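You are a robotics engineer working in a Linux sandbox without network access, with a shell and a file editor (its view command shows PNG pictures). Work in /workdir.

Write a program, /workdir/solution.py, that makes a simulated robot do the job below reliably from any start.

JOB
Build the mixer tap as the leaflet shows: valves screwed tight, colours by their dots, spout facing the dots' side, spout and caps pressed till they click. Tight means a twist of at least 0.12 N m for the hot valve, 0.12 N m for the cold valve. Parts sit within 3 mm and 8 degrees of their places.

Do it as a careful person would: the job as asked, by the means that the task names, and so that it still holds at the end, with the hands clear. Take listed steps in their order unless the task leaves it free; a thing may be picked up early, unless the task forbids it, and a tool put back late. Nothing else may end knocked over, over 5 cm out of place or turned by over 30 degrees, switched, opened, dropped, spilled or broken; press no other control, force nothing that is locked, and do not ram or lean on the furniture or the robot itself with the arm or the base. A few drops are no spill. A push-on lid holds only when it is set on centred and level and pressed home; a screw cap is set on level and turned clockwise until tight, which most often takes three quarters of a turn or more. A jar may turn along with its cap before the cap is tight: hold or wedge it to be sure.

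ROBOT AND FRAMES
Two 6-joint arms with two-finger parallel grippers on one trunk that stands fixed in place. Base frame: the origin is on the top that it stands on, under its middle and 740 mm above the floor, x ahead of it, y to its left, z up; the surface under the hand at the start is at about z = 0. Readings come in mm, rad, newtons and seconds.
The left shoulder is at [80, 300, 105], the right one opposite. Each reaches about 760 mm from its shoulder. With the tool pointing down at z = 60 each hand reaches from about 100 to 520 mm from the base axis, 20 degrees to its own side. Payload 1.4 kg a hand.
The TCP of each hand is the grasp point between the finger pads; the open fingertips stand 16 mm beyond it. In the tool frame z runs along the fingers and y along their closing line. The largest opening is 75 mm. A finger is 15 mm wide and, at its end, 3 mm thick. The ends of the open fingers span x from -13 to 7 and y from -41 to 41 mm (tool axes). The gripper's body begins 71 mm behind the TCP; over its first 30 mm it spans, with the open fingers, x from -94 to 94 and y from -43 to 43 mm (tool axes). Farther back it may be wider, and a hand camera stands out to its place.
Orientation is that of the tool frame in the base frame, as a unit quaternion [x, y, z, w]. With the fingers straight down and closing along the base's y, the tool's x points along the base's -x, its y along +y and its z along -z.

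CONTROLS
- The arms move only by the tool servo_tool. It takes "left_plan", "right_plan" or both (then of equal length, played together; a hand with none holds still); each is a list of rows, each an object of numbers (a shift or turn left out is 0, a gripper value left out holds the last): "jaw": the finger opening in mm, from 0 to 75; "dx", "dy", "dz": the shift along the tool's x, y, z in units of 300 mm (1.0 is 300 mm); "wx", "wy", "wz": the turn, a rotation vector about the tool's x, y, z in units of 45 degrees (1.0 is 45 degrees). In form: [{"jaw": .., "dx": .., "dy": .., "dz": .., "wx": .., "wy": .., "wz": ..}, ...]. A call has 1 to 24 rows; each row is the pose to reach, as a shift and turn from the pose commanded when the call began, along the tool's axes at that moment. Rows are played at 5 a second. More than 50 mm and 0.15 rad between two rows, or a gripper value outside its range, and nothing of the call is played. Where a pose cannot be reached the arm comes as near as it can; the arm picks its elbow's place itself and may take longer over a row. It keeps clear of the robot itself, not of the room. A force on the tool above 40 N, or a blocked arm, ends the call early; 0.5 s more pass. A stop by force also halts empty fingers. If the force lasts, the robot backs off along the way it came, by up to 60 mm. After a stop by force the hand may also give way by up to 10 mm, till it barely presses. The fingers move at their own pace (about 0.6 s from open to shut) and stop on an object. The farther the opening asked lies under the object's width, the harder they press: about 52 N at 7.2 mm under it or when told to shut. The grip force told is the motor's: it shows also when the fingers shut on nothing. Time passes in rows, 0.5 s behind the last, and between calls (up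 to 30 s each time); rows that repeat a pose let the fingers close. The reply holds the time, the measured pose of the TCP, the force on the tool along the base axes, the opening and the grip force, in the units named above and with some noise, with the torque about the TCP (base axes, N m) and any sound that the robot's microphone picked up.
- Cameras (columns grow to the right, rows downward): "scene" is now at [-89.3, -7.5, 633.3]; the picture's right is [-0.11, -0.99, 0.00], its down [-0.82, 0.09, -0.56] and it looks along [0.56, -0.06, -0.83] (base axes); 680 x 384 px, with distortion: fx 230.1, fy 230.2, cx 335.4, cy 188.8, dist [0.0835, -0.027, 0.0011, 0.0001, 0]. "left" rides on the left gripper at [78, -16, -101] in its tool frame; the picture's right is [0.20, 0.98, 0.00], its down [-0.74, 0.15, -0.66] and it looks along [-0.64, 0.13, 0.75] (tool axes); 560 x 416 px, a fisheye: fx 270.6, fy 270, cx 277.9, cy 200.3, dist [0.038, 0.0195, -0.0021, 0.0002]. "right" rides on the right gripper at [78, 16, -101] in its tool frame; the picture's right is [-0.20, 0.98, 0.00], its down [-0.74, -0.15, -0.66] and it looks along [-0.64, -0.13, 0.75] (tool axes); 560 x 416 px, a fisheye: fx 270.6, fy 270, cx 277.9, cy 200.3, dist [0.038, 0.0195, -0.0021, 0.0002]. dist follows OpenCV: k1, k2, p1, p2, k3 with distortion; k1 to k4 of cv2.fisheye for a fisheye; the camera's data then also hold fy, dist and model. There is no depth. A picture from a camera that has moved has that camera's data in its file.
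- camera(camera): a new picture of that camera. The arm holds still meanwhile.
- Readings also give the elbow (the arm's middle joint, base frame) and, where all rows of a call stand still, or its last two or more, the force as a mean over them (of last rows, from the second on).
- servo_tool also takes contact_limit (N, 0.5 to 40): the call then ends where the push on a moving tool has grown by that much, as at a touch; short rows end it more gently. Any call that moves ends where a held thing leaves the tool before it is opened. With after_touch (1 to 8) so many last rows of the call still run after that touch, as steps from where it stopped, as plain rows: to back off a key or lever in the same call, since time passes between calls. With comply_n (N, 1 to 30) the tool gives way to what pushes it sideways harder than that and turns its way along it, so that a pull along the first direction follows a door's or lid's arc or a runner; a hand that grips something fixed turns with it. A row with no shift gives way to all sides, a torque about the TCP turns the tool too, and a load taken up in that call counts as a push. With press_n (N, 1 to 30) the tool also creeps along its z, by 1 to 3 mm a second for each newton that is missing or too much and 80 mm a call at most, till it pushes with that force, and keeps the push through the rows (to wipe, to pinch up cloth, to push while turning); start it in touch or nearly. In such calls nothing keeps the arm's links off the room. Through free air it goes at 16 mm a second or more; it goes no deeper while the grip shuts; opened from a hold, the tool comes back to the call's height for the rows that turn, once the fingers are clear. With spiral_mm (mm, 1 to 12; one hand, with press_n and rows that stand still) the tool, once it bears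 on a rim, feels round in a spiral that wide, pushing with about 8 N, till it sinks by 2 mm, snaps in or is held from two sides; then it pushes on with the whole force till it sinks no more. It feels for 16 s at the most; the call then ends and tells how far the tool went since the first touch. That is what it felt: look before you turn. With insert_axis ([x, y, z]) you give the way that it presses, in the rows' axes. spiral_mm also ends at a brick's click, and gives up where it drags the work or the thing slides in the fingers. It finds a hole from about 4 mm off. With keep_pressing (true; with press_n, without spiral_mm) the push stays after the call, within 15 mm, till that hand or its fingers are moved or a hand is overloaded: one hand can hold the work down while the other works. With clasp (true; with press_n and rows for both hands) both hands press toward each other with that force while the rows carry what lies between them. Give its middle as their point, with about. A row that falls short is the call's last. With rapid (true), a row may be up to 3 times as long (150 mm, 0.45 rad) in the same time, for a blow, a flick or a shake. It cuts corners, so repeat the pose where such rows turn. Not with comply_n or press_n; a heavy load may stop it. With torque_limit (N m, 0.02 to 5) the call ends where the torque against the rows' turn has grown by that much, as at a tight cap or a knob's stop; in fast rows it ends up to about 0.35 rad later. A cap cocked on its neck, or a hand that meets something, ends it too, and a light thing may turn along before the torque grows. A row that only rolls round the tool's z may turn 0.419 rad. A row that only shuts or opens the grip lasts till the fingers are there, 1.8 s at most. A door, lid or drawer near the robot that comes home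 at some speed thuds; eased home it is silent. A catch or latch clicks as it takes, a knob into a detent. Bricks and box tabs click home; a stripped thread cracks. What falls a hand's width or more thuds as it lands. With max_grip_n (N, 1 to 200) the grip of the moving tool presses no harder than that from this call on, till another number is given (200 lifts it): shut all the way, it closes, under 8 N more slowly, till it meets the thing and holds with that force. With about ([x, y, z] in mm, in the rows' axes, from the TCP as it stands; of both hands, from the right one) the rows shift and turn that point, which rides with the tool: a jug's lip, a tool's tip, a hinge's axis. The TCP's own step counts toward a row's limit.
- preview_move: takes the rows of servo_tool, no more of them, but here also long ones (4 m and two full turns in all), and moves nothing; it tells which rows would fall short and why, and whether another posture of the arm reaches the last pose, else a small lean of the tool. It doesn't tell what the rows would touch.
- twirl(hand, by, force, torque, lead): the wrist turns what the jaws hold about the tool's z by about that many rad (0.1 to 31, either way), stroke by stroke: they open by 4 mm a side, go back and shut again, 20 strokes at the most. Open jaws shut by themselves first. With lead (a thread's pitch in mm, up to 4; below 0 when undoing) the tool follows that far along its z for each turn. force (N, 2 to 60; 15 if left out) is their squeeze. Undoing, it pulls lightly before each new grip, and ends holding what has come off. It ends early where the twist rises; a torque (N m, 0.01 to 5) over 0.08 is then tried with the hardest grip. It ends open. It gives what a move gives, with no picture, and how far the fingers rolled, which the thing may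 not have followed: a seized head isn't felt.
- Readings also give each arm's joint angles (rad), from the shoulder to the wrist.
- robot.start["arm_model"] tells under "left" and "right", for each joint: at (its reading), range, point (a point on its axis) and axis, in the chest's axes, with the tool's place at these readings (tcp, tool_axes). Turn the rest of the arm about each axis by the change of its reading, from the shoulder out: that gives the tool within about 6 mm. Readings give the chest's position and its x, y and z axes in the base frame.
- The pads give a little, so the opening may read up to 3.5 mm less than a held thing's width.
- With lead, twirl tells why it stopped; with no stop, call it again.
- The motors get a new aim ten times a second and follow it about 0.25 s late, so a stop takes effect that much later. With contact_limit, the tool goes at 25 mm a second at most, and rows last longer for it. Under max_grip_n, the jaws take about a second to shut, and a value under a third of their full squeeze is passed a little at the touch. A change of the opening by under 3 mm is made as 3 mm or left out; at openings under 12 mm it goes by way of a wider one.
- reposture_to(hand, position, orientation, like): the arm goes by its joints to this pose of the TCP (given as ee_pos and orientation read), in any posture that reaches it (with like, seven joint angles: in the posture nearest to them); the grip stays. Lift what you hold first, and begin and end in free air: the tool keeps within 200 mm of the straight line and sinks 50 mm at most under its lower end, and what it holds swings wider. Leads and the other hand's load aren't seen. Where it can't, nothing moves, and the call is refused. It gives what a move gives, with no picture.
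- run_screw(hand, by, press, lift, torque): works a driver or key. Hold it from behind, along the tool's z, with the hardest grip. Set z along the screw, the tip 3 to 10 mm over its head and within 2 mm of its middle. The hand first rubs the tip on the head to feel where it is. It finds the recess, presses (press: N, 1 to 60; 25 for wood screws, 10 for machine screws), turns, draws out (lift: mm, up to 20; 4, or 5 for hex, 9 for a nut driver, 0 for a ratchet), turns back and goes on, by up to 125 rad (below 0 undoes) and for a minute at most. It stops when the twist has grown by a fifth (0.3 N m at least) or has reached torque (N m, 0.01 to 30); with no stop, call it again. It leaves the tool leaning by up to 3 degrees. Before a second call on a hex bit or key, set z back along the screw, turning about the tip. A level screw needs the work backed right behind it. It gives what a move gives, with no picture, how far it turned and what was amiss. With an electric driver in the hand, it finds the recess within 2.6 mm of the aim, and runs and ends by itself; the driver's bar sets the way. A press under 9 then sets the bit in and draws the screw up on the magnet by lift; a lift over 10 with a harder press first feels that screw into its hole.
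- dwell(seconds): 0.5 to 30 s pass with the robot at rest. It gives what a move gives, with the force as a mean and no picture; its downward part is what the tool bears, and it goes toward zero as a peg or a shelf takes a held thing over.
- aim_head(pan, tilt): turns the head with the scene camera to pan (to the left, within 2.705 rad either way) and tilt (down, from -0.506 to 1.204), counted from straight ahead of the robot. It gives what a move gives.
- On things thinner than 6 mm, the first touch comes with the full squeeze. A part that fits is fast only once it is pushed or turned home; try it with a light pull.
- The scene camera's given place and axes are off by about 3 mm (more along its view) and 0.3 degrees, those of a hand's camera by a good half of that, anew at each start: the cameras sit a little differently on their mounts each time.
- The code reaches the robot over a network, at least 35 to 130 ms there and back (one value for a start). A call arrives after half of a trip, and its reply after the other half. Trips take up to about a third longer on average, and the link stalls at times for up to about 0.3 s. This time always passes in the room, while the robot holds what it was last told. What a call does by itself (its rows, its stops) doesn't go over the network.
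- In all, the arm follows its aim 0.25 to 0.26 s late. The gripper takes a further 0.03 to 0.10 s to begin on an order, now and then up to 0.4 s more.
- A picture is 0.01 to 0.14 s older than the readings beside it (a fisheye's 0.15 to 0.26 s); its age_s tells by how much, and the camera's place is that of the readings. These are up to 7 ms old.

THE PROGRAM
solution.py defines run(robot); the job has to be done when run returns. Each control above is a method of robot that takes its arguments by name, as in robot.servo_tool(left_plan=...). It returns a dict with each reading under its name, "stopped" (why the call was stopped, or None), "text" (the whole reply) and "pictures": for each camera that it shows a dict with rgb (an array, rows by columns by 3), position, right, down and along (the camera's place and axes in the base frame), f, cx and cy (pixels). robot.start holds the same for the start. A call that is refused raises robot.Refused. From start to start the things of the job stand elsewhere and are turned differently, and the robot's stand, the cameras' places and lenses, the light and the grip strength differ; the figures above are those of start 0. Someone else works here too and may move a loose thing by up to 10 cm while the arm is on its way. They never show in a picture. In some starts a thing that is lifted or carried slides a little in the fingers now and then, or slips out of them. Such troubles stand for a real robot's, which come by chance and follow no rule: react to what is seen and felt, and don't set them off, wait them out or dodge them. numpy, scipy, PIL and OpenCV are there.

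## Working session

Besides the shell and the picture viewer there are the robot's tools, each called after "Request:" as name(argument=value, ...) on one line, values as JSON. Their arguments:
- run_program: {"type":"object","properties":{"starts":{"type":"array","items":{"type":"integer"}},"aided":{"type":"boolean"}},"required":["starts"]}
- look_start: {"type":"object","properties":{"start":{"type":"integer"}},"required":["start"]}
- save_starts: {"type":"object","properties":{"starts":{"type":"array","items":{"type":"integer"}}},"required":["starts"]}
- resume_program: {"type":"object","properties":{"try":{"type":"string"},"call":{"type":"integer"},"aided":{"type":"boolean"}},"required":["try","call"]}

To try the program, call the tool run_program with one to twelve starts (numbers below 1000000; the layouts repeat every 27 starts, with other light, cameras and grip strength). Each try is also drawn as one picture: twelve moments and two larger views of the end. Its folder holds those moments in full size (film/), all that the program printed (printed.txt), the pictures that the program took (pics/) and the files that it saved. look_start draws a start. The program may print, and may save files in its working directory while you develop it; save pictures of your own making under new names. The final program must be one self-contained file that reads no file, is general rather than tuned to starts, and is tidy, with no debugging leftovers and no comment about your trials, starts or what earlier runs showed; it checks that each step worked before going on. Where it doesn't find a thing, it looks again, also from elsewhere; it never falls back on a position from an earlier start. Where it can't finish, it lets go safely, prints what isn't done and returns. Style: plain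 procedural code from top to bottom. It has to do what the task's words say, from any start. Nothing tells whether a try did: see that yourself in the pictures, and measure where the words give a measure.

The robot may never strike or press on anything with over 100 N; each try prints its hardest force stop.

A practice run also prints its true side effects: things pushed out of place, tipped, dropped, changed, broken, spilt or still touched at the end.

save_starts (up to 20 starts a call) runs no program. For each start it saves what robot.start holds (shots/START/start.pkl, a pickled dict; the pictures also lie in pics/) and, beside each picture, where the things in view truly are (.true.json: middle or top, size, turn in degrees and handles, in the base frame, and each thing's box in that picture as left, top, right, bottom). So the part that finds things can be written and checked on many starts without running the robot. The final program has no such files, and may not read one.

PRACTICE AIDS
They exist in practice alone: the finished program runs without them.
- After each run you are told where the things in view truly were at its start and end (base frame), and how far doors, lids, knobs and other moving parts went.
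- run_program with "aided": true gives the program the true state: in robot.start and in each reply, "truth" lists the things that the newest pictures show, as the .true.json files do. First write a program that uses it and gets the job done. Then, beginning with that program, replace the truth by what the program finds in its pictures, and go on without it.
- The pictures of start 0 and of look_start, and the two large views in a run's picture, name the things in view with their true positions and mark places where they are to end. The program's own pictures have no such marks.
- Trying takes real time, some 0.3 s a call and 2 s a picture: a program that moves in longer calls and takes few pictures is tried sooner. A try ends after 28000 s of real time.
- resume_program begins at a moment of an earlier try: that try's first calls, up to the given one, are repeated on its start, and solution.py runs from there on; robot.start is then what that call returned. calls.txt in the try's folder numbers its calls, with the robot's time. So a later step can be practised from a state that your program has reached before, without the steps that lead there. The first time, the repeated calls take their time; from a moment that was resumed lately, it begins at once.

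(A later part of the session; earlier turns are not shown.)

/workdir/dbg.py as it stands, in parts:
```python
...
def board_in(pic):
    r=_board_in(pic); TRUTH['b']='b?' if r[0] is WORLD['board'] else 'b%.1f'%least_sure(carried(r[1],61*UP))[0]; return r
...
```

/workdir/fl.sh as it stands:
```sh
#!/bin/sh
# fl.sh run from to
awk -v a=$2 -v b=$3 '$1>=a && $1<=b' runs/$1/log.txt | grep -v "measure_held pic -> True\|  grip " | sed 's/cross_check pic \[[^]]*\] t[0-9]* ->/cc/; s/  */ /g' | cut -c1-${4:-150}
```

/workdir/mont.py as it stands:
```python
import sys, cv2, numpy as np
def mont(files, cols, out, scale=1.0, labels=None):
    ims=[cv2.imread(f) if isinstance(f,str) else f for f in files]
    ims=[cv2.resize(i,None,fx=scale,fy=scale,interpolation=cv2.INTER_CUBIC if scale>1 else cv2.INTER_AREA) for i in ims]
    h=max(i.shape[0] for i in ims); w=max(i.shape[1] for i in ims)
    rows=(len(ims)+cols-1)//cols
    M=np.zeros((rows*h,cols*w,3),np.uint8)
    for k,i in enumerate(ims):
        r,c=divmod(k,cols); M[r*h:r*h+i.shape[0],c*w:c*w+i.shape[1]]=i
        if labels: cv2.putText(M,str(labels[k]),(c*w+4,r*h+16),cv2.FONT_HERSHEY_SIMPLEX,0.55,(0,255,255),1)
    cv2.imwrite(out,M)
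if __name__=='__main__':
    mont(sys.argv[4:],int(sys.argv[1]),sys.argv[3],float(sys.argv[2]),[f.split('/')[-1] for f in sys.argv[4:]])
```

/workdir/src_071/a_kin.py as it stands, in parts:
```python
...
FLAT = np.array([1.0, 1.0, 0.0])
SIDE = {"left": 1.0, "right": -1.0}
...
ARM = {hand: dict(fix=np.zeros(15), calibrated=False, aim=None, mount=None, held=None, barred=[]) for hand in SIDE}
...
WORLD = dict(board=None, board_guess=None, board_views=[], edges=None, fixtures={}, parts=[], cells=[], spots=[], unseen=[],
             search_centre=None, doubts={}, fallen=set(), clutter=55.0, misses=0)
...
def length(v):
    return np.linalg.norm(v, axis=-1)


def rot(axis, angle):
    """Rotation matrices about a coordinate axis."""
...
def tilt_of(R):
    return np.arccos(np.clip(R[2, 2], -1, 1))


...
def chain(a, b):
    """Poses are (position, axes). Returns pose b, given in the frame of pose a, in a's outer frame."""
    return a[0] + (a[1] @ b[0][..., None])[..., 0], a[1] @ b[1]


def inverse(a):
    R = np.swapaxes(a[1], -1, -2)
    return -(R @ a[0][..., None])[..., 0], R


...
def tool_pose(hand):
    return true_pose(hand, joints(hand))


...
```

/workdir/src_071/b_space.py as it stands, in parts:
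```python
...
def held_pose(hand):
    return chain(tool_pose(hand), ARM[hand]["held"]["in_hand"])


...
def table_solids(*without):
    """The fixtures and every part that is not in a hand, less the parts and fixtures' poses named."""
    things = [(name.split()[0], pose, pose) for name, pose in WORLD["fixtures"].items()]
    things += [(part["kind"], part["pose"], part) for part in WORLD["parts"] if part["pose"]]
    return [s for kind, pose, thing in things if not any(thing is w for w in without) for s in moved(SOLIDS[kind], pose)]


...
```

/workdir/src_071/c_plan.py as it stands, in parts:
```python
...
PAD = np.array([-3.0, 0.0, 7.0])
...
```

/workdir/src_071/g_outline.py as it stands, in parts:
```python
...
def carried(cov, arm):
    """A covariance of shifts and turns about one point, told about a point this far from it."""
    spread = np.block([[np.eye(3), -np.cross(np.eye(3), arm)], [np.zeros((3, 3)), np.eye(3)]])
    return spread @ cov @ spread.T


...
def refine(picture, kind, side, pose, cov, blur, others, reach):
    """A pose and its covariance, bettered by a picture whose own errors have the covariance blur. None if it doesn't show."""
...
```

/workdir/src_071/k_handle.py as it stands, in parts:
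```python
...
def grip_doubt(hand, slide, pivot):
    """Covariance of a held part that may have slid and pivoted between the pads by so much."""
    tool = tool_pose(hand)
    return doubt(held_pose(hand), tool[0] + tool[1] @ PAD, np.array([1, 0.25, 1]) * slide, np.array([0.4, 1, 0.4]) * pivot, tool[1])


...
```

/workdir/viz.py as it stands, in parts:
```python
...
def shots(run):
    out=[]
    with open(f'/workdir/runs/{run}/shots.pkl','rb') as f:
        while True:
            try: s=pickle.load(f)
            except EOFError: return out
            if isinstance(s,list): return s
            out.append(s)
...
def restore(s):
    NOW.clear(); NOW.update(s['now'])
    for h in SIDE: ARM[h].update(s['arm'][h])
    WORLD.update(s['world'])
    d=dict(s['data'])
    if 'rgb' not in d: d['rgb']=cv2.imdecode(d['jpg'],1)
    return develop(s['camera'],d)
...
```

Request:
run_program(starts=[115,116,117,118,119,120,121,122,123,124,125,126], aided=true)

```text
start 115: the program ran to its end; ended at 1312 s after 666 calls; force stops 0; side effects: none; picture: runs/073_start115/film.png
truly, at the start (base frame, mm): valve cover middle [546.0, 352.0, 13.0], turned 39.0 degrees; cross handle middle [340.0, 347.0, 9.0], turned 10.0 degrees; valve cover middle [164.0, 55.0, 13.0], turned -168.0 degrees; cross handle middle [163.0, -133.0, 9.0], turned -10.0 degrees; hot valve middle [492.0, 102.0, 11.0], turned -169.0 degrees; index cap middle [15.0, -106.0, 6.0], turned 7.0 degrees; cold valve middle [478.0, 380.0, 11.0], turned -156.0 degrees; index cap middle [465.0, 462.0, 6.0], turned -87.0 degrees; spout middle [260.0, -104.0, 88.0], turned -135.0 degrees; tap leaflet middle [591.0, -66.0, 133.0], turned -135.0 degrees
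truly, at the end (base frame, mm): valve cover middle [273.0, 60.0, 75.0], turned 52.0 degrees; cross handle middle [272.0, 60.0, 97.0], turned 44.0 degrees; valve cover middle [379.0, 166.0, 75.0], turned -5.0 degrees; cross handle middle [378.0, 166.0, 97.0], turned 41.0 degrees; index cap middle [378.0, 166.0, 113.0], turned -175.0 degrees; index cap middle [272.0, 60.0, 113.0], turned -132.0 degrees; spout middle [295.0, 144.0, 123.0], turned -136.0 degrees
The tap is built.

start 116: the program ran to its end; ended at 1500 s after 783 calls; force stops 0; side effects: none; picture: runs/073_start116/film.png
truly, at the start (base frame, mm): valve cover middle [191.0, -62.0, 13.0], turned 42.0 degrees; cross handle middle [114.0, -18.0, 9.0], turned -150.0 degrees; valve cover middle [745.0, -275.0, 13.0], turned 113.0 degrees; cross handle middle [336.0, -363.0, 9.0], turned -33.0 degrees; hot valve middle [354.0, -89.0, 11.0], turned 66.0 degrees; index cap middle [534.0, -511.0, 6.0], turned 28.0 degrees; cold valve middle [297.0, -28.0, 42.0], turned 100.0 degrees; index cap middle [139.0, -81.0, 6.0], turned 37.0 degrees; spout middle [599.0, -306.0, 88.0], turned -45.0 degrees; tap leaflet middle [593.0, -11.0, 133.0], turned -45.0 degrees
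truly, at the end (base frame, mm): valve cover middle [329.0, -187.0, 75.0], turned 97.0 degrees; cross handle middle [329.0, -187.0, 97.0], turned 45.0 degrees; valve cover middle [435.0, -293.0, 75.0], turned -141.0 degrees; cross handle middle [435.0, -294.0, 97.0], turned -43.0 degrees; index cap middle [329.0, -187.0, 113.0], turned 103.0 degrees; index cap middle [435.0, -293.0, 113.0], turned 82.0 degrees; spout middle [352.0, -271.0, 123.0], turned -44.0 degrees
The tap is built.

start 117: the program ran to its end; ended at 1756 s after 793 calls; force stops 0; side effects: none; picture: runs/073_start117/film.png
truly, at the start (base frame, mm): valve cover middle [353.0, 36.0, 13.0], turned 120.0 degrees; cross handle middle [447.0, 155.0, 9.0], turned 111.0 degrees; valve cover middle [101.0, -59.0, 13.0], turned 171.0 degrees; cross handle middle [-66.0, -81.0, 9.0], turned 57.0 degrees; hot valve middle [502.0, 233.0, 42.0], turned -135.0 degrees; index cap middle [79.0, 2.0, 6.0], turned 50.0 degrees; cold valve middle [630.0, 248.0, 11.0], turned 102.0 degrees; index cap middle [457.0, 413.0, 6.0], turned -154.0 degrees; spout middle [224.0, -69.0, 88.0], turned -135.0 degrees; tap leaflet middle [571.0, -44.0, 133.0], turned -139.0 degrees
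truly, at the end (base frame, mm): valve cover middle [343.0, 202.0, 75.0], turned 59.0 degrees; cross handle middle [237.0, 96.0, 97.0], turned 133.0 degrees; valve cover middle [237.0, 95.0, 75.0], turned -143.0 degrees; cross handle middle [343.0, 201.0, 97.0], turned 46.0 degrees; index cap middle [343.0, 202.0, 113.0], turned -27.0 degrees; index cap middle [237.0, 95.0, 113.0], turned -139.0 degrees; spout middle [260.0, 179.0, 123.0], turned -135.0 degrees
The tap is built.

start 118: the program ran to its end; ended at 1715 s after 869 calls; force stops 0; side effects: none; picture: runs/073_start118/film.png
truly, at the start (base frame, mm): valve cover middle [271.0, -46.0, 13.0], turned 115.0 degrees; cross handle middle [306.0, 478.0, 9.0], turned 170.0 degrees; valve cover middle [84.0, 156.0, 13.0], turned 10.0 degrees; cross handle middle [149.0, -245.0, 9.0], turned -10.0 degrees; hot valve middle [547.0, 181.0, 11.0], turned 0.0 degrees; index cap middle [70.0, 82.0, 6.0], turned -102.0 degrees; cold valve middle [600.0, 258.0, 11.0], turned -146.0 degrees; index cap middle [410.0, 305.0, 6.0], turned -18.0 degrees; spout middle [189.0, -104.0, 88.0], turned -135.0 degrees; tap leaflet middle [507.0, -113.0, 133.0], turned -136.0 degrees
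truly, at the end (base frame, mm): valve cover middle [307.0, 167.0, 75.0], turned 73.0 degrees; cross handle middle [308.0, 166.0, 97.0], turned 47.0 degrees; valve cover middle [202.0, 60.0, 75.0], turned -37.0 degrees; cross handle middle [202.0, 60.0, 97.0], turned 45.0 degrees; index cap middle [308.0, 166.0, 113.0], turned -147.0 degrees; index cap middle [202.0, 60.0, 113.0], turned -109.0 degrees; spout middle [224.0, 143.0, 123.0], turned -135.0 degrees
The tap is built.

start 119: the program ran to its end; ended at 1525 s after 712 calls; force stops 0; side effects: none; picture: runs/073_start119/film.png
truly, at the start (base frame, mm): cross handle middle [430.0, 116.0, 9.0], turned -147.0 degrees; valve cover middle [72.0, 74.0, 13.0], turned 128.0 degrees; cross handle middle [241.0, 278.0, 9.0], turned -71.0 degrees; hot valve middle [474.0, 202.0, 11.0], turned -123.0 degrees; index cap middle [135.0, 19.0, 6.0], turned 19.0 degrees; cold valve middle [442.0, 314.0, 11.0], turned 67.0 degrees; index cap middle [473.0, 489.0, 6.0], turned 103.0 degrees; spout middle [260.0, -33.0, 88.0], turned -135.0 degrees; tap leaflet middle [596.0, 46.0, 133.0], turned -139.0 degrees
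truly, at the end (base frame, mm): valve cover middle [272.0, 131.0, 75.0], turned 162.0 degrees; cross handle middle [379.0, 237.0, 97.0], turned -136.0 degrees; valve cover middle [379.0, 237.0, 75.0], turned -142.0 degrees; cross handle middle [272.0, 131.0, 97.0], turned -47.0 degrees; index cap middle [378.0, 237.0, 113.0], turned 80.0 degrees; index cap middle [272.0, 131.0, 113.0], turned 29.0 degrees; spout middle [295.0, 214.0, 123.0], turned -135.0 degrees
The tap is built.

start 120: the program ran to its end; ended at 1356 s after 715 calls; force stops 1, the hardest at 40 N; side effects: none; picture: runs/073_start120/film.png
truly, at the start (base frame, mm): valve cover middle [289.0, -366.0, 13.0], turned 125.0 degrees; cross handle middle [249.0, -294.0, 9.0], turned 70.0 degrees; valve cover middle [675.0, -396.0, 13.0], turned -9.0 degrees; cross handle middle [585.0, -509.0, 9.0], turned -111.0 degrees; hot valve middle [323.0, -76.0, 11.0], turned -158.0 degrees; index cap middle [551.0, -689.0, 6.0], turned 60.0 degrees; cold valve middle [402.0, -39.0, 11.0], turned -78.0 degrees; index cap middle [232.0, 134.0, 6.0], turned -170.0 degrees; spout middle [599.0, -306.0, 88.0], turned -45.0 degrees; tap leaflet middle [548.0, 49.0, 133.0], turned -39.0 degrees
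truly, at the end (base frame, mm): valve cover middle [329.0, -188.0, 75.0], turned 49.0 degrees; cross handle middle [328.0, -187.0, 97.0], turned 45.0 degrees; valve cover middle [435.0, -293.0, 75.0], turned -25.0 degrees; cross handle middle [435.0, -294.0, 97.0], turned -45.0 degrees; index cap middle [329.0, -187.0, 113.0], turned 102.0 degrees; index cap middle [435.0, -293.0, 113.0], turned 130.0 degrees; spout middle [352.0, -271.0, 123.0], turned -44.0 degrees
The tap is built.

start 121: the program ran to its end; ended at 1850 s after 1264 calls; force stops 0; side effects: none; picture: runs/073_start121/film.png
truly, at the start (base frame, mm): valve cover middle [691.0, 413.0, 13.0], turned -28.0 degrees; cross handle middle [724.0, 238.0, 9.0], turned 35.0 degrees; valve cover middle [222.0, 173.0, 13.0], turned 108.0 degrees; cross handle middle [171.0, 1.0, 9.0], turned 117.0 degrees; hot valve middle [427.0, 291.0, 11.0], turned -158.0 degrees; index cap middle [93.0, -140.0, 6.0], turned -1.0 degrees; cold valve middle [521.0, 347.0, 11.0], turned -52.0 degrees; index cap middle [604.0, 419.0, 6.0], turned -99.0 degrees; spout middle [260.0, -104.0, 88.0], turned -135.0 degrees; tap leaflet middle [569.0, -19.0, 133.0], turned -143.0 degrees
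truly, at the end (base frame, mm): valve cover middle [273.0, 60.0, 75.0], turned -150.0 degrees; cross handle middle [272.0, 60.0, 97.0], turned 45.0 degrees; valve cover middle [378.0, 166.0, 75.0], turned 109.0 degrees; cross handle middle [378.0, 166.0, 97.0], turned 131.0 degrees; index cap middle [378.0, 166.0, 113.0], turned 104.0 degrees; index cap middle [272.0, 60.0, 113.0], turned -113.0 degrees; spout middle [295.0, 144.0, 123.0], turned -136.0 degrees
The tap is built.

start 122: the program ran to its end; ended at 1542 s after 751 calls; force stops 0; side effects: none; picture: runs/073_start122/film.png
truly, at the start (base frame, mm): valve cover middle [639.0, 179.0, 13.0], turned 112.0 degrees; cross handle middle [679.0, 336.0, 9.0], turned -77.0 degrees; valve cover middle [179.0, 173.0, 13.0], turned 27.0 degrees; cross handle middle [140.0, -167.0, 9.0], turned -155.0 degrees; hot valve middle [448.0, 125.0, 15.0], turned -59.0 degrees; index cap middle [106.0, -107.0, 6.0], turned -93.0 degrees; cold valve middle [601.0, 127.0, 11.0], turned 146.0 degrees; index cap middle [429.0, 335.0, 6.0], turned -99.0 degrees; spout middle [260.0, -104.0, 88.0], turned -135.0 degrees; tap leaflet middle [589.0, -110.0, 133.0], turned -134.0 degrees
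truly, at the end (base frame, mm): valve cover middle [272.0, 60.0, 75.0], turned 7.0 degrees; cross handle middle [378.0, 166.0, 97.0], turned -136.0 degrees; valve cover middle [378.0, 166.0, 75.0], turned 13.0 degrees; cross handle middle [272.0, 60.0, 97.0], turned -135.0 degrees; index cap middle [378.0, 166.0, 113.0], turned -33.0 degrees; index cap middle [272.0, 60.0, 113.0], turned 169.0 degrees; spout middle [295.0, 143.0, 123.0], turned -135.0 degrees
The tap is built.

start 123: the program ran to its end; ended at 1365 s after 720 calls; force stops 1, the hardest at 47 N; side effects: none; picture: runs/073_start123/film.png
truly, at the start (base frame, mm): valve cover middle [249.0, 156.0, 13.0], turned 21.0 degrees; cross handle middle [580.0, 496.0, 9.0], turned -52.0 degrees; valve cover middle [379.0, -23.0, 13.0], turned 162.0 degrees; cross handle middle [167.0, 187.0, 9.0], turned -108.0 degrees; hot valve middle [522.0, 127.0, 11.0], turned 98.0 degrees; index cap middle [82.0, -47.0, 6.0], turned -76.0 degrees; cold valve middle [610.0, 202.0, 11.0], turned 36.0 degrees; index cap middle [455.0, 376.0, 6.0], turned 42.0 degrees; spout middle [260.0, -104.0, 88.0], turned -135.0 degrees; tap leaflet middle [525.0, -131.0, 133.0], turned -130.0 degrees
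truly, at the end (base frame, mm): valve cover middle [272.0, 61.0, 75.0], turned 20.0 degrees; cross handle middle [272.0, 60.0, 97.0], turned -137.0 degrees; valve cover middle [379.0, 166.0, 75.0], turned 127.0 degrees; cross handle middle [378.0, 166.0, 97.0], turned -136.0 degrees; index cap middle [378.0, 166.0, 113.0], turned -166.0 degrees; index cap middle [272.0, 60.0, 113.0], turned -123.0 degrees; spout middle [295.0, 143.0, 123.0], turned -135.0 degrees
The tap is built.

start 124: the program ran to its end; ended at 1473 s after 805 calls; force stops 0; side effects: none; picture: runs/073_start124/film.png
truly, at the start (base frame, mm): valve cover middle [304.0, 135.0, 13.0], turned 114.0 degrees; cross handle middle [195.0, -82.0, 9.0], turned 60.0 degrees; valve cover middle [452.0, -170.0, 13.0], turned -93.0 degrees; cross handle middle [537.0, -182.0, 9.0], turned 174.0 degrees; hot valve middle [234.0, -4.0, 11.0], turned 163.0 degrees; index cap middle [730.0, -6.0, 6.0], turned 115.0 degrees; cold valve middle [177.0, 44.0, 11.0], turned 161.0 degrees; index cap middle [89.0, -43.0, 6.0], turned 135.0 degrees; spout middle [640.0, 107.0, 88.0], turned 0.0 degrees; tap leaflet middle [487.0, 354.0, 133.0], turned 1.0 degrees
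truly, at the end (base frame, mm): valve cover middle [515.0, 0.0, 75.0], turned 150.0 degrees; cross handle middle [365.0, 0.0, 97.0], turned -85.0 degrees; valve cover middle [365.0, 0.0, 75.0], turned -49.0 degrees; cross handle middle [515.0, 0.0, 98.0], turned -179.0 degrees; index cap middle [365.0, 0.0, 113.0], turned -160.0 degrees; index cap middle [515.0, 0.0, 113.0], turned 45.0 degrees; spout middle [440.0, -43.0, 123.0], turned 0.0 degrees
The tap is built.

start 125: the program ran to its end; ended at 1470 s after 725 calls; force stops 1, the hardest at 40 N; side effects: none; picture: runs/073_start125/film.png
truly, at the start (base frame, mm): valve cover middle [415.0, 304.0, 13.0], turned 0.0 degrees; cross handle middle [265.0, 397.0, 9.0], turned -117.0 degrees; valve cover middle [227.0, 179.0, 13.0], turned -30.0 degrees; cross handle middle [143.0, 5.0, 9.0], turned 5.0 degrees; hot valve middle [469.0, 75.0, 11.0], turned 169.0 degrees; index cap middle [210.0, -188.0, 6.0], turned -11.0 degrees; cold valve middle [605.0, 149.0, 11.0], turned -32.0 degrees; index cap middle [663.0, 164.0, 6.0], turned -148.0 degrees; spout middle [260.0, -104.0, 88.0], turned -135.0 degrees; tap leaflet middle [496.0, -169.0, 133.0], turned -145.0 degrees
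truly, at the end (base frame, mm): valve cover middle [273.0, 60.0, 75.0], turned -16.0 degrees; cross handle middle [272.0, 60.0, 97.0], turned -137.0 degrees; valve cover middle [378.0, 166.0, 75.0], turned -105.0 degrees; cross handle middle [378.0, 166.0, 97.0], turned 44.0 degrees; index cap middle [378.0, 166.0, 113.0], turned -40.0 degrees; index cap middle [272.0, 60.0, 113.0], turned -149.0 degrees; spout middle [294.0, 142.0, 123.0], turned -133.0 degrees
The tap is built.

start 126: the program ran to its end; ended at 1988 s after 965 calls; force stops 0; side effects: none; picture: runs/073_start126/film.png
truly, at the start (base frame, mm): valve cover middle [497.0, 493.0, 13.0], turned 103.0 degrees; cross handle middle [210.0, 215.0, 9.0], turned -178.0 degrees; valve cover middle [330.0, -239.0, 13.0], turned -39.0 degrees; cross handle middle [147.0, 29.0, 9.0], turned -79.0 degrees; hot valve middle [538.0, 79.0, 11.0], turned 63.0 degrees; index cap middle [29.0, -153.0, 6.0], turned -22.0 degrees; cold valve middle [647.0, 213.0, 11.0], turned 102.0 degrees; index cap middle [708.0, 318.0, 6.0], turned 65.0 degrees; spout middle [260.0, -104.0, 88.0], turned -135.0 degrees; tap leaflet middle [596.0, -64.0, 133.0], turned -134.0 degrees
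truly, at the end (base frame, mm): valve cover middle [272.0, 60.0, 75.0], turned -61.0 degrees; cross handle middle [378.0, 166.0, 97.0], turned -134.0 degrees; valve cover middle [378.0, 166.0, 75.0], turned 40.0 degrees; cross handle middle [273.0, 60.0, 97.0], turned -137.0 degrees; index cap middle [378.0, 166.0, 113.0], turned 27.0 degrees; index cap middle [272.0, 60.0, 113.0], turned -28.0 degrees; spout middle [295.0, 144.0, 123.0], turned -136.0 degrees
The tap is built.
```

```bash
cd /workdir; cp -r src src_073; for s in 120 123 125; do echo == $s; grep -n -B6 -A4 "passed its limit" runs/073_start$s/log.txt | sed 's/  */ /g' | cut -c1-190; done; echo; grep -n "^ *[0-9]*  mount" runs/073_start121/log.txt | cut -c1-60
```

```text
== 120
309- 643 measure_held -> True shift [ 1.1 -0.1 -0.7] turn [-0.1 0.1 0.1]
310- 643 pick_up -> True 
311- 643 put_in_place right None False
312- 643 feed right [ 0. 0. 43.] t0
313- 645 grip 18.3 at [ 381.3 -231.6 153.5] F [ 1.3 0.3 -1.4] w 18.3
314- 647 observe own -> sd 2.3 b? foot [-2.1 5. 69. ] t1.3 y0.8 [ 1.3 -41.1 149. ] y0 t0
315: 649 STOP stopped in row 15 (left hand): the force on the tool passed its limit at 40 N (the readings are from after the stop); the commanded pose is now the measured one 
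316- 649 at stop [('at [ 425.4 -181.8 71.6] F [-9.7 8.1 -2.4] w 75.0', [-0.01, 0.01, 0.02])]
317- 650 watch -> True eye [-98. 138. 115.]
318- 651 observe oth -> sd 1.2 b1.2 foot [-1.7 5.4 65.7] t0.9 y0.5 [ -0.8 -40.4 147. ] y0 t0
319- 653 watch -> True eye [-337. -149. 321.]
== 123
82- 225 observe oth -> sd 0.4 b0.2 foot [69.4 0.1 70.3] t1.5 y120.0 [ 71.7 -4.6 106. ] y-60 t3
83- 229 observe own -> sd 0.6 b0.6 foot [75.3 -0.6 67.1] t0.1 y119.9 [ 76. -4.6 103. ] y-60 t1
84- 230 observe oth -> sd 0.6 b0.2 foot [74.5 0.5 67.9] t2.4 y119.9 [ 76. -4.6 103. ] y-60 t1
85- 234 lower left [262.8 58.3 89.1] t111 -> True at [263.1 58.2 89.3] F [-0.7 0.6 0.4] w 23.9
86- 243 lower left [262.8 58.2 74.1] t111 3 -> False at [263.5 58.5 74.5] F [-10.3 6.6 9.3] w 24.0
87- 244 grip 24.0 at [263.6 58.5 74.6] F [-10. 5. 8.9] w 24.0
88: 248 STOP stopped in row 2 (left hand): the force on the tool passed its limit at 47 N (the readings are from after the stop); the commanded pose is now the measured one 
89- 248 at stop [('at [261.4 59.1 75.5] F [-7.6 0.4 4.8] w 23.6', [0.24, -0.01, 0.08])]
90- 249 observe own -> sd 1.4 b0.7 foot [75. -0.1 45.9] t2.0 y120.0 [76.7 -3.9 82. ] y-66 t0
91- 250 observe oth -> sd 0.5 b0.3 foot [74.9 -0.3 45.9] t1.0 y120.1 [76.7 -3.9 82. ] y-66 t0
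92- 250 feed -> True 
== 125
343- 674 push at [325. 111.5 120.6] F [-3.3 -4.5 9.7] w 18.1 turn [ 8.1 -6.5 -0.9]
344- 675 off_seat pic spout [327.7 114.7 43. ] t0 [0.40, 0.40, 2] 1.20 [-0.3 -0.2 -0.2 -0.1 -0.1 0. 0.1 0.1 0.2 0.2 0.3] -> [-0.59, -0.037, 0.2] 
345- 676 push at [325.9 110.8 119.1] F [ -8.6 -11.5 14.3] w 18.1 turn [ 9.1 -7.1 -1.7]
346- 677 push at [323.4 109.9 118.8] F [ 1.6 1.4 10. ] w 18.1 turn [11.3 -8. -1.3]
347- 678 off_seat pic spout [327.7 114.7 43. ] t0 [0.40, 0.40, 2] 1.20 [-0.3 -0.2 -0.2 -0.1 -0.1 0. 0.1 0.1 0.2 0.2 0.3] -> [-0.17, 0.021, 0.2] 
348- 679 SOUND heard: snap
349: 682 STOP stopped in row 2 (right hand): the force on the tool passed its limit at 40 N (the readings are from after the stop); the commanded pose is now the measured one 
350- 682 at stop [('at [321.5 109. 123.5] F [1.6 1.1 1.7] w 18.1', [-0.09, 0.06, 0.11])]
351- 683 press_home -> None at [321.5 109. 123.5] F [ 4.2 4.5 -2.5] w 18.1
352- 685 put_in_place -> None 
353- 686 off_seat pic spout [327.7 114.7 43. ] t0 -> [-1.41, 0.031, 0.6] 

15:  70  mount valve hot
42: 149  mount -> True 
44: 149  mount valve cold
113: 301  mount -> True 
115: 301  mount cover hot
136: 353  mount -> True 
138: 353  mount cover cold
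159: 404  mount -> True 
161: 404  mount handle hot
184: 451  mount -> True 
186: 451  mount handle cold
466:1053  mount -> True 
468:1053  mount cap hot
508:1113  mount -> True 
516:1117  mount cap cold
547:1162  mount -> True 
565:1184  mount spout None
612:1249  mount -> True 
```

```bash
cd /workdir && ./fl.sh 073_start121 451 1053 170 | grep -v "observe\|lower\|refit" | head -120
```

```text
 451 off_seat pic handle [380.4 166.5 88.5] t0 -> [0.20, 0.016, 0.4] 
 451 mount -> True 
 451 parts [' spout [ 291.9 -134.6 7. ] t0', 'hot cap [ 94.1 -136.3 0.3] t0', 'cold cap [605.4 421.2 0.2] t0', ' handle [728.4 243.9 -0.4] t0']
 451 mount handle cold
 451 plan_for [ handle [728.4 243.9 -0.4] t0] cold -> [ handle [728.4 243.9 -0.4] t0, plan left drag s1.4 g1.1 tool [719.7 237.5 30.4] lean 39 y_z -0.62 shift [-60. 103.9
 451 drag handle [728.4 243.9 -0.4] t0 plan left drag s1.4 g1.1 tool [719.7 237.5 30.4] lean 39 y_z -0.62 shift [-60. 103.9 0. ]
 465 PRESS 4 at [723.4 238.8 28.6] F [1.7 0.4 4.3] w 0.0 []
 466 PRESS 4 at [717.2 252.2 27.9] F [ 4.8 -1.2 3.4] w 0.0 []
 467 PRESS 4 at [708.2 272.5 26.9] F [ 4.8 -0.7 5.1] w 0.0 []
 468 PRESS 4 at [697.8 293. 25.9] F [ 4.3 -2. 5.3] w 0.0 []
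 469 PRESS 4 at [686.6 313.7 25.4] F [ 4.6 -2.3 5.7] w 0.0 []
 470 PRESS 4 at [674.6 335. 25.1] F [ 1.6 -2. 6.1] w 0.0 []
 472 drag -> None 
 472 inspect handle [668.4 347.8 -0.4] t0
 474 look_at [668.3 347.7 8.1] 150 240 handle [668.4 347.8 -0.4] t0 -> pic 
 474 inspect -> None 
 474 plan_for [ handle [666. 344.6 -0.4] t0] cold -> [ handle [666. 344.6 -0.4] t0, plan left w57 j75 s-0.9 tool [660.7 349.6 16.6] lean 47] 
 474 pick_up handle [666. 344.6 -0.4] t0 plan left w57 j75 s-0.9 tool [660.7 349.6 16.6] lean 47
 486 measure_held -> True shift [-2.1 0. 0.3] turn [-0.5 -0.3 0.2]
 486 pick_up -> True 
 486 put_in_place left cold False
 486 feed left [75. 0. 88.5] t0
 492 watch -> True eye [235. 79. 369.]
 505 nudge_up
 529 nudge_up
 558 nudge_up
 565 watch -> True eye [204. 112. 217.]
 568 watch -> True eye [183. 30. 260.]
 590 nudge_up
 616 nudge_up
 636 nudge_up
 642 watch -> True eye [ 67. 55. 320.]
 664 nudge_up
 685 nudge_up
 689 feed -> False 
 690 feed left [75. 0. 88.5] t0
 710 nudge_up
 731 nudge_up
 761 nudge_up
 784 nudge_up
 807 nudge_up
 826 nudge_up
 845 nudge_up
 868 nudge_up
 890 nudge_up
 893 feed -> False 
 894 feed left [75. 0. 88.5] t0
 914 nudge_up
 942 nudge_up
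 963 nudge_up
 994 nudge_up
1017 nudge_up
1040 nudge_up
1041 STOP stopped in row 3 (left hand): the held thing left the tool; the commanded pose is now the measured one 
1041 at stop [('at [257.4 74.7 121.4] F [ 0.6 -0.4 -0.5] w 0.0', [-0.01, 0.03, -0.01])]
1045 watch -> True eye [ 85. 5. 276.]
1047 watch -> True eye [ 71. 23. 284.]
1048 feed -> False 
1051 look_on_seat handle cold
1052 off_seat pic handle [274.6 60.2 88.5] t0 -> [-0.34, 0.005, 0.7] 
1052 look_on_seat -> None 
1052 put_in_place -> None 
1053 off_seat pic handle [274.6 60.2 88.5] t0 -> [-0.39, 0.004, 0.7] 
1053 mount -> True 
1053 parts [' spout [ 291.9 -134.6 7. ] t0', 'hot cap [ 94.1 -136.3 0.3] t0', 'cold cap [603.6 424. 0.4] t0']
1053 mount cap hot
1053 plan_for [hot cap [ 94.1 -136.3 0.3] t0] hot -> [hot cap [ 94.1 -136.3 0.3] t0, plan left w19 j37 s-0.6 tool [ 95.6 -130.4 19.1] lean 29] 
1053 pick_up hot cap [ 94.1 -136.3 0.3] t0 plan left w19 j37 s-0.6 tool [ 95.6 -130.4 19.1] lean 29
```

```bash
cd /workdir && cat viz.py | head -40; sed -n 640,660p runs/073_start120/calls.txt; ls runs/073_start120/film
```

```text
from off import *
from mont import mont
def shots(run):
    out=[]
    with open(f'/workdir/runs/{run}/shots.pkl','rb') as f:
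        while True:
            try: s=pickle.load(f)
            except EOFError: return out
            if isinstance(s,list): return s
            out.append(s)
def at(S,call): return min(S,key=lambda s:abs(s['call']-call))
def restore(s):
    NOW.clear(); NOW.update(s['now'])
    for h in SIDE: ARM[h].update(s['arm'][h])
    WORLD.update(s['world'])
    d=dict(s['data'])
    if 'rgb' not in d: d['rgb']=cv2.imdecode(d['jpg'],1)
    return develop(s['camera'],d)
def all_truth(S):
    return list({(t['name'],tuple(t['centre'])):t for s in S for t in s['now'].get('truth',[])}.values())
def crop(pic,centre,half=40,scale=5,marks=(),gain=1.0):
    u,v=project(pic,centre); k=scale
    M=np.array([[k,0,-k*(u-half)],[0,k,-k*(v-half)]],float)
    im=cv2.warpAffine(np.clip(pic['rgb'][...,::-1]*gain,0,255).astype(np.uint8),M,(int(2*half*k),int(2*half*k)),flags=cv2.INTER_CUBIC)
    for uv,col in marks:
        for p in uv: cv2.circle(im,(int(round((M[0,0]*p[0]+M[0,2])*4)),int(round((M[1,1]*p[1]+M[1,2])*4))),4,col,-1,cv2.LINE_AA,2)
    return im
640 1203.5 s servo_tool
641 1205.5 s servo_tool
642 1206.7 s servo_tool
643 1206.8 s camera
644 1212.8 s servo_tool
645 1214.0 s servo_tool
646 1214.0 s camera
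647 1214.3 s camera
648 1221.7 s servo_tool
649 1225.7 s servo_tool
650 1229.4 s servo_tool
651 1229.5 s camera
652 1236.1 s servo_tool
653 1239.9 s servo_tool
654 1240.0 s camera
655 1241.8 s servo_tool
656 1243.0 s servo_tool
657 1243.1 s camera
658 1244.2 s camera
659 1245.7 s servo_tool
660 1246.9 s servo_tool
00_0s.png
01_22s.png
02_81s.png
03_134s.png
04_200s.png
05_322s.png
06_451s.png
07_689s.png
08_810s.png
09_953s.png
10_1178s.png
11_1356s.png
```

```bash
cd /workdir && ./fl.sh 073_start121 486 690 170 | grep -v "refit" | sed 's/lower left//' | head -100
```

```text
 486 measure_held -> True shift [-2.1 0. 0.3] turn [-0.5 -0.3 0.2]
 486 pick_up -> True 
 486 put_in_place left cold False
 486 feed left [75. 0. 88.5] t0
 490 observe own -> sd 1.5 b0.5 foot [ 72.7 0.7 116. ] t2.5 y-179.9 [ 75.5 -3.1 127. ] y177 t2
 492 watch -> True eye [235. 79. 369.]
 493 observe oth -> sd 0.8 b0.7 foot [ 73.1 -1.2 116.5] t2.6 y180.0 [ 75.5 -3.1 127. ] y177 t2
 497  [268.5 65.3 129.5] t132 -> True at [268.2 64.3 129.7] F [-0.7 1.8 -1.6] w 57.0
 501  [268.7 65. 105. ] t132 3 -> False at [271.9 62.8 123.9] F [-3.9 5.6 11.7] w 57.0
 504 observe own -> sd 1.3 b0.5 foot [ 74.1 3.2 113. ] t0.5 y-179.8 [ 76.2 -1. 121. ] y178 t17
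 505 observe oth -> sd 0.8 b0.7 foot [ 74.2 2.5 113.1] t0.5 y-179.8 [ 76.9 -1.7 122. ] y178 t17
 505 nudge_up
 508 observe own -> sd 0.8 b0.5 foot [ 73.3 -2.8 118.4] t1.8 y-180.0 [ 76.9 -5.9 127. ] y177 t18
 509 observe oth -> sd 0.6 b0.7 foot [ 73.2 -2.5 118.4] t1.9 y180.0 [ 76.9 -5.9 127. ] y177 t18
 512 observe own -> sd 0.7 b0.5 foot [ 75.7 -0.2 118.8] t0.5 y-179.8 [ 78.4 -4.5 127. ] y178 t17
 513 observe oth -> sd 0.6 b0.7 foot [ 75.7 -0.1 118.8] t0.5 y-179.8 [ 78.4 -4.5 127. ] y178 t17
 519  [267.6 65.8 127.4] t131 -> False at [269.6 64.2 129.1] F [ 1.7 -3.2 1.3] w 57.0
 525  [267.7 65.5 102.9] t131 3 -> False at [269.9 63.3 117.2] F [-4.5 6.4 12.8] w 57.0
 528 observe own -> sd 1.3 b0.5 foot [ 74.2 4.3 104.6] t1.6 y-179.9 [ 77. -0.3 114. ] y178 t14
 529 observe oth -> sd 0.8 b0.7 foot [ 74.3 3.6 104.6] t1.6 y-179.9 [ 77. -0.3 114. ] y178 t14
 529 nudge_up
 534 observe own -> sd 0.8 b0.5 foot [ 74.1 -3.9 118.7] t1.0 y-179.8 [ 77.6 -8.1 128. ] y178 t16
 535 observe oth -> sd 0.6 b0.7 foot [ 74.2 -3.8 118.6] t1.0 y-179.9 [ 77.6 -8.1 128. ] y178 t16
 537 observe own -> sd 0.7 b0.5 foot [ 75.1 0.2 118.4] t0.4 y-179.9 [ 77.6 -3.8 128. ] y178 t15
 538 observe oth -> sd 0.6 b0.7 foot [ 75.1 0. 118.4] t0.3 y-179.8 [ 77.6 -3.8 128. ] y178 t15
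 545  [267.7 65.9 128.6] t131 -> False at [268.8 65. 129.7] F [-1.1 0.4 -1.4] w 57.0
 552  [267.8 65.7 104.2] t131 3 -> False at [270. 63.6 116.3] F [-7.7 8.9 18.4] w 57.0
 557 observe own -> sd 1.2 b0.5 foot [ 74.4 3.7 106.9] t0.3 y-179.9 [ 77. -0.3 117. ] y178 t12
 558 observe oth -> sd 0.8 b0.7 foot [ 74.5 2.4 107. ] t0.3 y179.8 [ 77. -0.3 117. ] y178 t12
 558 nudge_up
 562 observe own -> sd 1.5 b0.4 foot [ 75.4 -5.9 117.8] t2.2 y179.5 [ 78.3 -10.2 127. ] y178 t14
 563 observe oth -> None b0.7 foot [ 75.4 -5.9 117.8] t2.2 y179.5 [ 78.3 -10.2 127. ] y178 t14
 565 watch -> True eye [204. 112. 217.]
 566 observe oth -> None b0.9 foot [ 75.3 -5.7 118.1] t2.2 y179.5 [ 77.6 -9.5 128. ] y178 t14
 568 watch -> True eye [183. 30. 260.]
 569 observe oth -> sd 0.8 b0.4 foot [ 75.2 -5.6 118.2] t2.2 y179.6 [ 77.6 -9.5 128. ] y178 t14
 573 observe own -> sd 0.8 b0.5 foot [ 74.4 2.6 118.7] t0.4 y-179.9 [ 76.9 -1.7 128. ] y178 t12
 574 observe oth -> None b0.4 foot [ 74.4 2.6 118.7] t0.4 y-179.9 [ 76.9 -1.7 128. ] y178 t12
 579  [269.1 64.6 128.7] t131 -> True at [269.6 64.4 129.1] F [-0.5 1. -0.9] w 57.0
 586  [267.7 65.7 104.2] t131 3 -> False at [270.9 64.3 115.5] F [-8.8 8.9 16. ] w 57.0
 589 observe own -> sd 1.3 b0.5 foot [ 74.1 3.6 103. ] t2.3 y179.8 [ 76.2 -1. 112. ] y178 t10
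 590 observe oth -> None b0.4 foot [ 74.1 3.6 103. ] t2.3 y179.8 [ 76.2 -1. 112. ] y178 t10
 590 nudge_up
 593 observe own -> sd 1.1 b0.5 foot [ 73.8 -2.9 119.3] t0.6 y179.5 [ 76.2 -8. 129. ] y178 t12
 594 observe oth -> sd 0.7 b0.4 foot [ 73.9 -3.9 119.4] t0.7 y179.5 [ 76.2 -8. 129. ] y178 t12
 597 observe own -> sd 0.7 b0.5 foot [ 75.1 -1.9 118.6] t0.1 y179.7 [ 78.4 -5.9 128. ] y179 t12
 598 observe oth -> sd 0.6 b0.4 foot [ 75.1 -2.1 118.7] t0.1 y179.7 [ 78.4 -5.9 128. ] y179 t12
 606  [266.1 67. 128.8] t132 -> False at [266.8 65.8 129.7] F [0.7 0.1 1.6] w 57.0
 612  [267.8 65.4 104.3] t132 3 -> False at [269.4 63.7 118.6] F [-3.1 4.7 11.3] w 57.0
 615 observe own -> sd 1.2 b0.4 foot [ 74.2 3.2 105.5] t1.3 y-179.9 [ 76.2 -1. 115. ] y179 t10
 616 observe oth -> sd 0.8 b0.5 foot [ 74.5 3.2 105.4] t1.2 y180.0 [ 76.2 -1. 115. ] y179 t10
 616 nudge_up
 620 observe own -> sd 0.8 b0.4 foot [ 74.4 -6.3 119. ] t0.9 y179.7 [ 76.9 -10.2 129. ] y179 t12
 621 observe oth -> sd 0.6 b0.4 foot [ 74.5 -5.9 118.9] t1.0 y179.6 [ 76.9 -10.2 129. ] y179 t12
 623 observe own -> sd 0.7 b0.5 foot [ 77.2 0.2 118.7] t0.3 y179.7 [ 79.8 -4.5 129. ] y179 t11
 624 observe oth -> None b0.4 foot [ 77.2 0.2 118.7] t0.3 y179.7 [ 79.8 -4.5 129. ] y179 t11
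 629  [265.6 64.3 128.9] t133 -> True at [266.9 63.3 129.5] F [ 1. -1.5 0.8] w 57.0
 632  [267. 65.6 104.4] t133 3 -> False at [271.4 58.9 127.1] F [-1.8 1.4 5. ] w 57.0
 635 observe own -> sd 1.2 b0.5 foot [ 76.5 7.8 110.5] t2.0 y-179.8 [ 79.8 2.6 120. ] y-179 t10
 636 observe oth -> None b0.5 foot [ 76.5 7.8 110.5] t2.0 y-179.8 [ 79.8 2.6 120. ] y-179 t10
 636 nudge_up
 639 observe own -> sd 1.5 b0.5 foot [ 75.4 0.7 117.9] t0.3 y179.9 [ 78.4 -4.5 128. ] y-179 t12
 640 observe oth -> None b0.4 foot [ 75.4 0.7 117.9] t0.3 y179.9 [ 78.4 -4.5 128. ] y-179 t12
 642 watch -> True eye [ 67. 55. 320.]
 643 observe oth -> sd 0.8 b0.4 foot [ 75.9 -0.6 118.6] t0.4 y-179.8 [ 78.4 -3.1 128. ] y-179 t12
 647 observe own -> sd 0.8 b0.4 foot [ 72.9 0.5 120.3] t0.1 y180.0 [ 75.5 -3.1 130. ] y179 t12
 648 observe oth -> sd 0.6 b0.4 foot [ 73.1 0.1 120.4] t0.1 y-179.9 [ 75.5 -3.1 130. ] y179 t12
 653  [270. 67.2 129. ] t134 -> True at [271.3 66.2 129.5] F [-1. 0. -1.7] w 57.0
 660  [268.9 65.3 104.5] t134 3 -> False at [270.9 64.5 115.5] F [-9. 9.6 19. ] w 57.0
 663 observe own -> sd 1.2 b0.4 foot [ 74.4 3.3 103. ] t2.5 y-180.0 [ 76.2 -1. 113. ] y179 t9
 664 observe oth -> sd 0.7 b0.4 foot [ 74.6 2.6 103.1] t2.4 y-179.7 [ 76.2 -1. 113. ] y179 t9
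 664 nudge_up
 667 observe own -> sd 0.7 b0.4 foot [ 73.3 -7.4 117.5] t0.3 y-179.6 [ 75.5 -11.6 127. ] y179 t12
 668 observe oth -> sd 0.5 b0.4 foot [ 73.3 -7.6 117.5] t0.3 y-179.6 [ 75.5 -11.6 127. ] y179 t12
 670 observe own -> sd 0.6 b0.4 foot [ 74.2 4.1 118.7] t0.5 y-179.8 [ 76.2 0.4 128. ] y179 t12
 671 observe oth -> sd 0.5 b0.5 foot [ 74.2 3.9 118.7] t0.5 y-179.8 [ 76.2 0.4 128. ] y179 t12
 677  [271.9 62.7 129. ] t134 -> True at [271.7 62.2 128.9] F [-0.1 -0.4 0.4] w 57.0
 681  [268.6 65.3 104.5] t134 3 -> False at [273.5 61.4 123.1] F [-4.8 4.7 12.1] w 57.0
 684 observe own -> sd 1.5 b0.5 foot [ 74.7 0.4 109.4] t25.0 y179.0 [ 77. 1.1 119. ] y179 t25
 685 observe oth -> sd 0.8 b0.7 foot [ 74.9 -0.5 109.5] t24.7 y179.1 [ 77. 1.1 120. ] y179 t25
 685 nudge_up
 688 observe own -> sd 0.8 b0.5 foot [ 75.1 -5.1 119. ] t26.2 y178.7 [ 76.9 -3.1 128. ] y179 t27
 689 observe oth -> sd 0.6 b0.5 foot [ 75.1 -4.9 118.9] t26.2 y179.0 [ 76.9 -3.1 128. ] y179 t27
 689 feed -> False 
 690 feed left [75. 0. 88.5] t0
```

```bash
cd /workdir && cat off.py | head -20; cat > /tmp/pv.py <<'E'
import sys; sys.path.insert(0,'/workdir')
from viz import *
run=sys.argv[1]; lo,hi=int(sys.argv[2]),int(sys.argv[3])
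S=[s for s in shots(run) if lo<=s['call']<=hi and 'feed' in s['tag']]
for s in S:
    p=restore(s); hand=[h for h in SIDE if ARM[h]['held']][0]; part=ARM[hand]['held']
    board=WORLD['board']; seen,blur=board_in(p); over=chain(seen,inverse(board)); blur=carried(blur,held_pose(hand)[0]-seen[0])
    tool=chain(over,tool_pose(hand)); out=[]
    for pivot in (-27,-18,-9,0,9,18,27):
        spin=rot(1,np.radians(pivot)); start=chain(chain(tool,(PAD-spin@PAD,spin)),part['in_hand'])
        f=refine(p,part['kind'],part['side'],start,grip_doubt(hand,1.5,2)+(grip_doubt(hand,1.5,4) if pivot else 0),blur,table_solids(),10)
        out.append('%5.1f/t%2.0f'%(f['merit'],np.degrees(tilt_of(f['pose'][1]))) if f else '    -    ')
    t=[t['tilt'] for t in s['now'].get('truth',[]) if 'handle' in t['name'] and length((np.array(t['centre'])-tool[0])*FLAT)<50]
    print(s['call'],'own' if s['camera']==hand else 'oth',t,'was t%.0f'%np.degrees(tilt_of(held_pose(hand)[1])),' '.join(out))
E
python3 /tmp/pv.py 073_start121 486 690; grep -h "plan_for.*handle" runs/0[5-7]*/log.txt | grep -o "plan [a-z]* w[0-9]*" | awk '{print $3}' | sort | uniq -c
```

```text
import glob,json,pickle,time,sys
import numpy as np
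for f in sorted(glob.glob('/workdir/'+__import__('os').environ.get('SRC','src')+'/[a-y]_*.py')): exec(compile(open(f).read(),f,'exec'))
np.set_printoptions(precision=2,suppress=True,linewidth=170)
KINDS={'valve cover':'cover','cross handle':'handle','hot valve':'valve','cold valve':'valve','index cap':'cap','spout':'spout'}
def truth_pose(t):
    R=rot(2,np.radians(t['yaw']))@rot(1,np.radians(t['tilt'])); c=np.array(t['centre'],float); k=KINDS.get(t['name'])
    if k=='spout': return c-R@[0,-43,80.5],R
    if k is None: return c*FLAT,R
    return c-R[:,2]*{'valve':35,'cover':13,'handle':8.5,'cap':6.25}[k],R
def truth_list(i):
    T={}
    for c in ['scene','left','right']:
        for t in json.load(open(f'/workdir/shots/{i}/pics/000_{c}.true.json'))['things']: T[(t['name'],tuple(t['centre']))]=t
    return list(T.values())
def world_of(T):
    sp=[t for t in T if t['name']=='spout'][0]; B=rot(2,np.radians(sp['yaw'])); b=np.array(sp['centre'])*FLAT-B@[200,105,0]
    board=(b,B); F=dict(board=board,block=chain(board,(np.array([-250.,90,0]),np.eye(3))),stand=(truth_pose(sp)[0]*FLAT,B),wall=chain(board,(np.array([0,480.,0]),np.eye(3))))
    P=[]
    for t in T:
489 own [2] was t1  24.5/t25  22.5/t17  26.0/t10  31.6/t 0  31.5/t10  31.5/t19  24.9/t27
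490 own [2] was t1  24.0/t26  23.8/t16  27.2/t10  31.6/t 0  30.3/t 8  32.9/t19  27.5/t27
493 oth [2] was t2   8.1/t29  11.5/t16   9.3/t12  12.8/t 2  10.2/t10  11.9/t18   9.7/t25
504 own [17] was t1  21.3/t28  23.4/t21  20.3/t 8  17.8/t 1  23.0/t10  23.6/t18  31.9/t21
505 oth [17] was t1  15.2/t29  10.6/t18   5.5/t11  11.3/t 1  18.6/t10  17.3/t17  11.2/t24
508 own [18] was t1  16.5/t24  25.2/t16  26.5/t 9  24.5/t 1  30.0/t 8  36.4/t18  38.3/t23
509 oth [18] was t1  11.8/t25  13.0/t13  17.6/t 7  12.8/t 1  18.6/t 8  17.9/t21  14.3/t27
512 own [17] was t1     -      14.4/t17  16.3/t10  26.7/t 1  19.2/t 9  38.5/t16  39.0/t21
513 oth [17] was t1  12.6/t27  11.3/t20  13.7/t11  13.5/t 1  18.4/t12  19.9/t18  19.0/t23
528 own [14] was t2  19.6/t26  21.8/t21  23.3/t12  29.1/t 2  32.8/t12  33.8/t18  26.4/t22
529 oth [14] was t2  11.3/t26  15.7/t19  17.6/t12  14.7/t 3  18.6/t 8  20.2/t14  12.4/t23
534 own [16] was t1     -      21.0/t15  33.0/t11  26.8/t 1  27.2/t 8  43.6/t20  30.1/t25
535 oth [16] was t1  10.2/t24  11.9/t20   8.7/t 7   8.8/t 1  13.0/t13  21.1/t18  17.6/t25
537 own [15] was t1  13.2/t32  21.1/t17  23.4/t 9  25.0/t 2  35.2/t13  36.6/t19  18.9/t24
538 oth [15] was t1  16.0/t25  10.7/t17  12.1/t 8  16.2/t 1  18.5/t 9  15.5/t17  17.7/t25
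557 own [12] was t1     -      18.1/t17  18.0/t10  15.3/t 2  25.2/t10  25.0/t18  19.0/t26
558 oth [12] was t1  10.0/t27  13.6/t18  15.1/t10     -      16.7/t10  16.7/t18  12.9/t23
562 own [14] was t1  19.1/t26  22.2/t17  30.1/t 9  22.5/t 2  26.9/t14  33.5/t19  22.8/t27
563 oth [14] was t2   9.8/t24  15.9/t16  10.7/t 7   9.0/t 1  16.4/t13  16.6/t19  17.0/t28
566 oth [14] was t2     -         -         -         -      26.4/t15  27.7/t17     -    
569 oth [14] was t2   7.7/t27   5.7/t16  10.8/t 8   6.9/t 2   8.5/t14  11.0/t18  12.1/t31
573 own [12] was t1  16.1/t29  20.4/t17  35.5/t12  26.1/t 2  38.7/t12  39.3/t14  27.2/t23
574 oth [12] was t1     -       4.1/t16   4.1/t 9     -      11.4/t10  12.4/t16  10.1/t23
589 own [10] was t2  17.4/t28  23.7/t18  26.3/t11  28.0/t 4  33.0/t 8  30.8/t14  22.3/t25
590 oth [10] was t3   5.4/t28   5.3/t23   6.7/t12   4.6/t 3   6.7/t 7   9.7/t14   7.1/t22
593 own [12] was t1  14.3/t29  21.4/t18  29.5/t 9  23.8/t 3  38.8/t10  38.5/t15  20.8/t27
594 oth [12] was t1   5.8/t29     -         -         -      14.1/t 8  14.3/t20   7.9/t23
597 own [12] was t1  17.4/t27  24.0/t16  31.9/t10  23.2/t 2  44.1/t11  37.5/t15  20.8/t31
598 oth [12] was t1     -       5.4/t17   6.3/t 9   6.5/t 1   8.2/t10   6.0/t18   8.6/t21
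615 own [10] was t1  25.2/t26  27.2/t17  24.9/t12  20.9/t 2  39.8/t 9  37.1/t14  26.3/t26
616 oth [10] was t2   3.9/t30   3.3/t18   3.6/t 6   2.8/t 1   6.8/t 8   5.8/t17   6.2/t23
620 own [12] was t0  23.6/t22  30.5/t15  27.9/t 8  25.2/t 0  41.8/t12  40.5/t17  20.1/t24
621 oth [12] was t0   6.3/t28   5.1/t22   9.1/t 8   5.5/t 1  11.5/t 9  11.3/t16   7.4/t23
623 own [11] was t1  17.2/t25  27.1/t18  31.2/t 9  17.7/t 2  40.4/t11  35.9/t15  20.8/t27
624 oth [11] was t1     -       7.4/t17   6.9/t10     -      12.2/t12  10.1/t14   7.3/t21
635 own [10] was t2  24.2/t27  27.8/t16  28.0/t 9  37.1/t 2  39.4/t 8  38.5/t14  27.6/t22
636 oth [10] was t3   2.2/t30   3.7/t20   2.7/t13     -       5.6/t 8   4.1/t17   6.1/t23
639 own [12] was t1  28.8/t25  37.3/t14  34.9/t 8  36.3/t 1  43.2/t12  31.4/t18  28.8/t26
640 oth [12] was t1   3.0/t28   7.4/t15   8.0/t11   3.8/t 0  11.0/t10   7.1/t16   7.0/t21
643 oth [12] was t1  16.2/t29  22.8/t18  32.3/t 4  40.2/t 0  37.9/t 7  32.5/t21  32.7/t24
647 own [12] was t1  22.1/t25  35.8/t15  36.5/t12  35.8/t 1  42.8/t10  43.7/t16  33.2/t26
648 oth [12] was t1  28.9/t24  26.9/t15  40.4/t 3  42.6/t 1  40.7/t13  38.5/t21  32.1/t23
663 own [9] was t3  17.8/t28  15.8/t19  27.4/t11  16.0/t 3  32.7/t 8  30.4/t15  21.6/t22
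664 oth [9] was t3  19.7/t28  21.8/t19  45.9/t 5  49.3/t 2  46.9/t 8  48.7/t15  44.6/t20
667 own [12] was t1  18.7/t25  32.1/t16  33.3/t 8  29.6/t 1  34.3/t11  32.8/t17  26.0/t24
668 oth [12] was t1  29.0/t23  33.1/t18  17.4/t10  35.3/t 0  37.4/t10  36.9/t15  43.3/t30
670 own [12] was t0  19.2/t26  31.4/t15  33.1/t 7  26.8/t 0  28.0/t10  37.5/t19  29.4/t25
671 oth [12] was t0  29.0/t26  27.2/t18  35.6/t 3  37.7/t 0  37.6/t 5  42.1/t19  37.8/t21
684 own [25] was t2     -      17.7/t19     -      17.5/t 2  21.2/t 8  24.9/t14  25.4/t24
685 oth [25] was t24  31.7/t 1  43.5/t12  45.6/t17  38.2/t22  44.1/t26  37.3/t41  33.6/t52
688 own [27] was t25  26.7/t 4  22.8/t 5  36.6/t16  33.7/t26  28.6/t32  25.0/t47  24.6/t52
689 oth [27] was t26  24.0/t 2  17.1/t 9  23.9/t15  34.3/t26  33.8/t30  33.4/t41  29.8/t53
     18 w30
    248 w57
```

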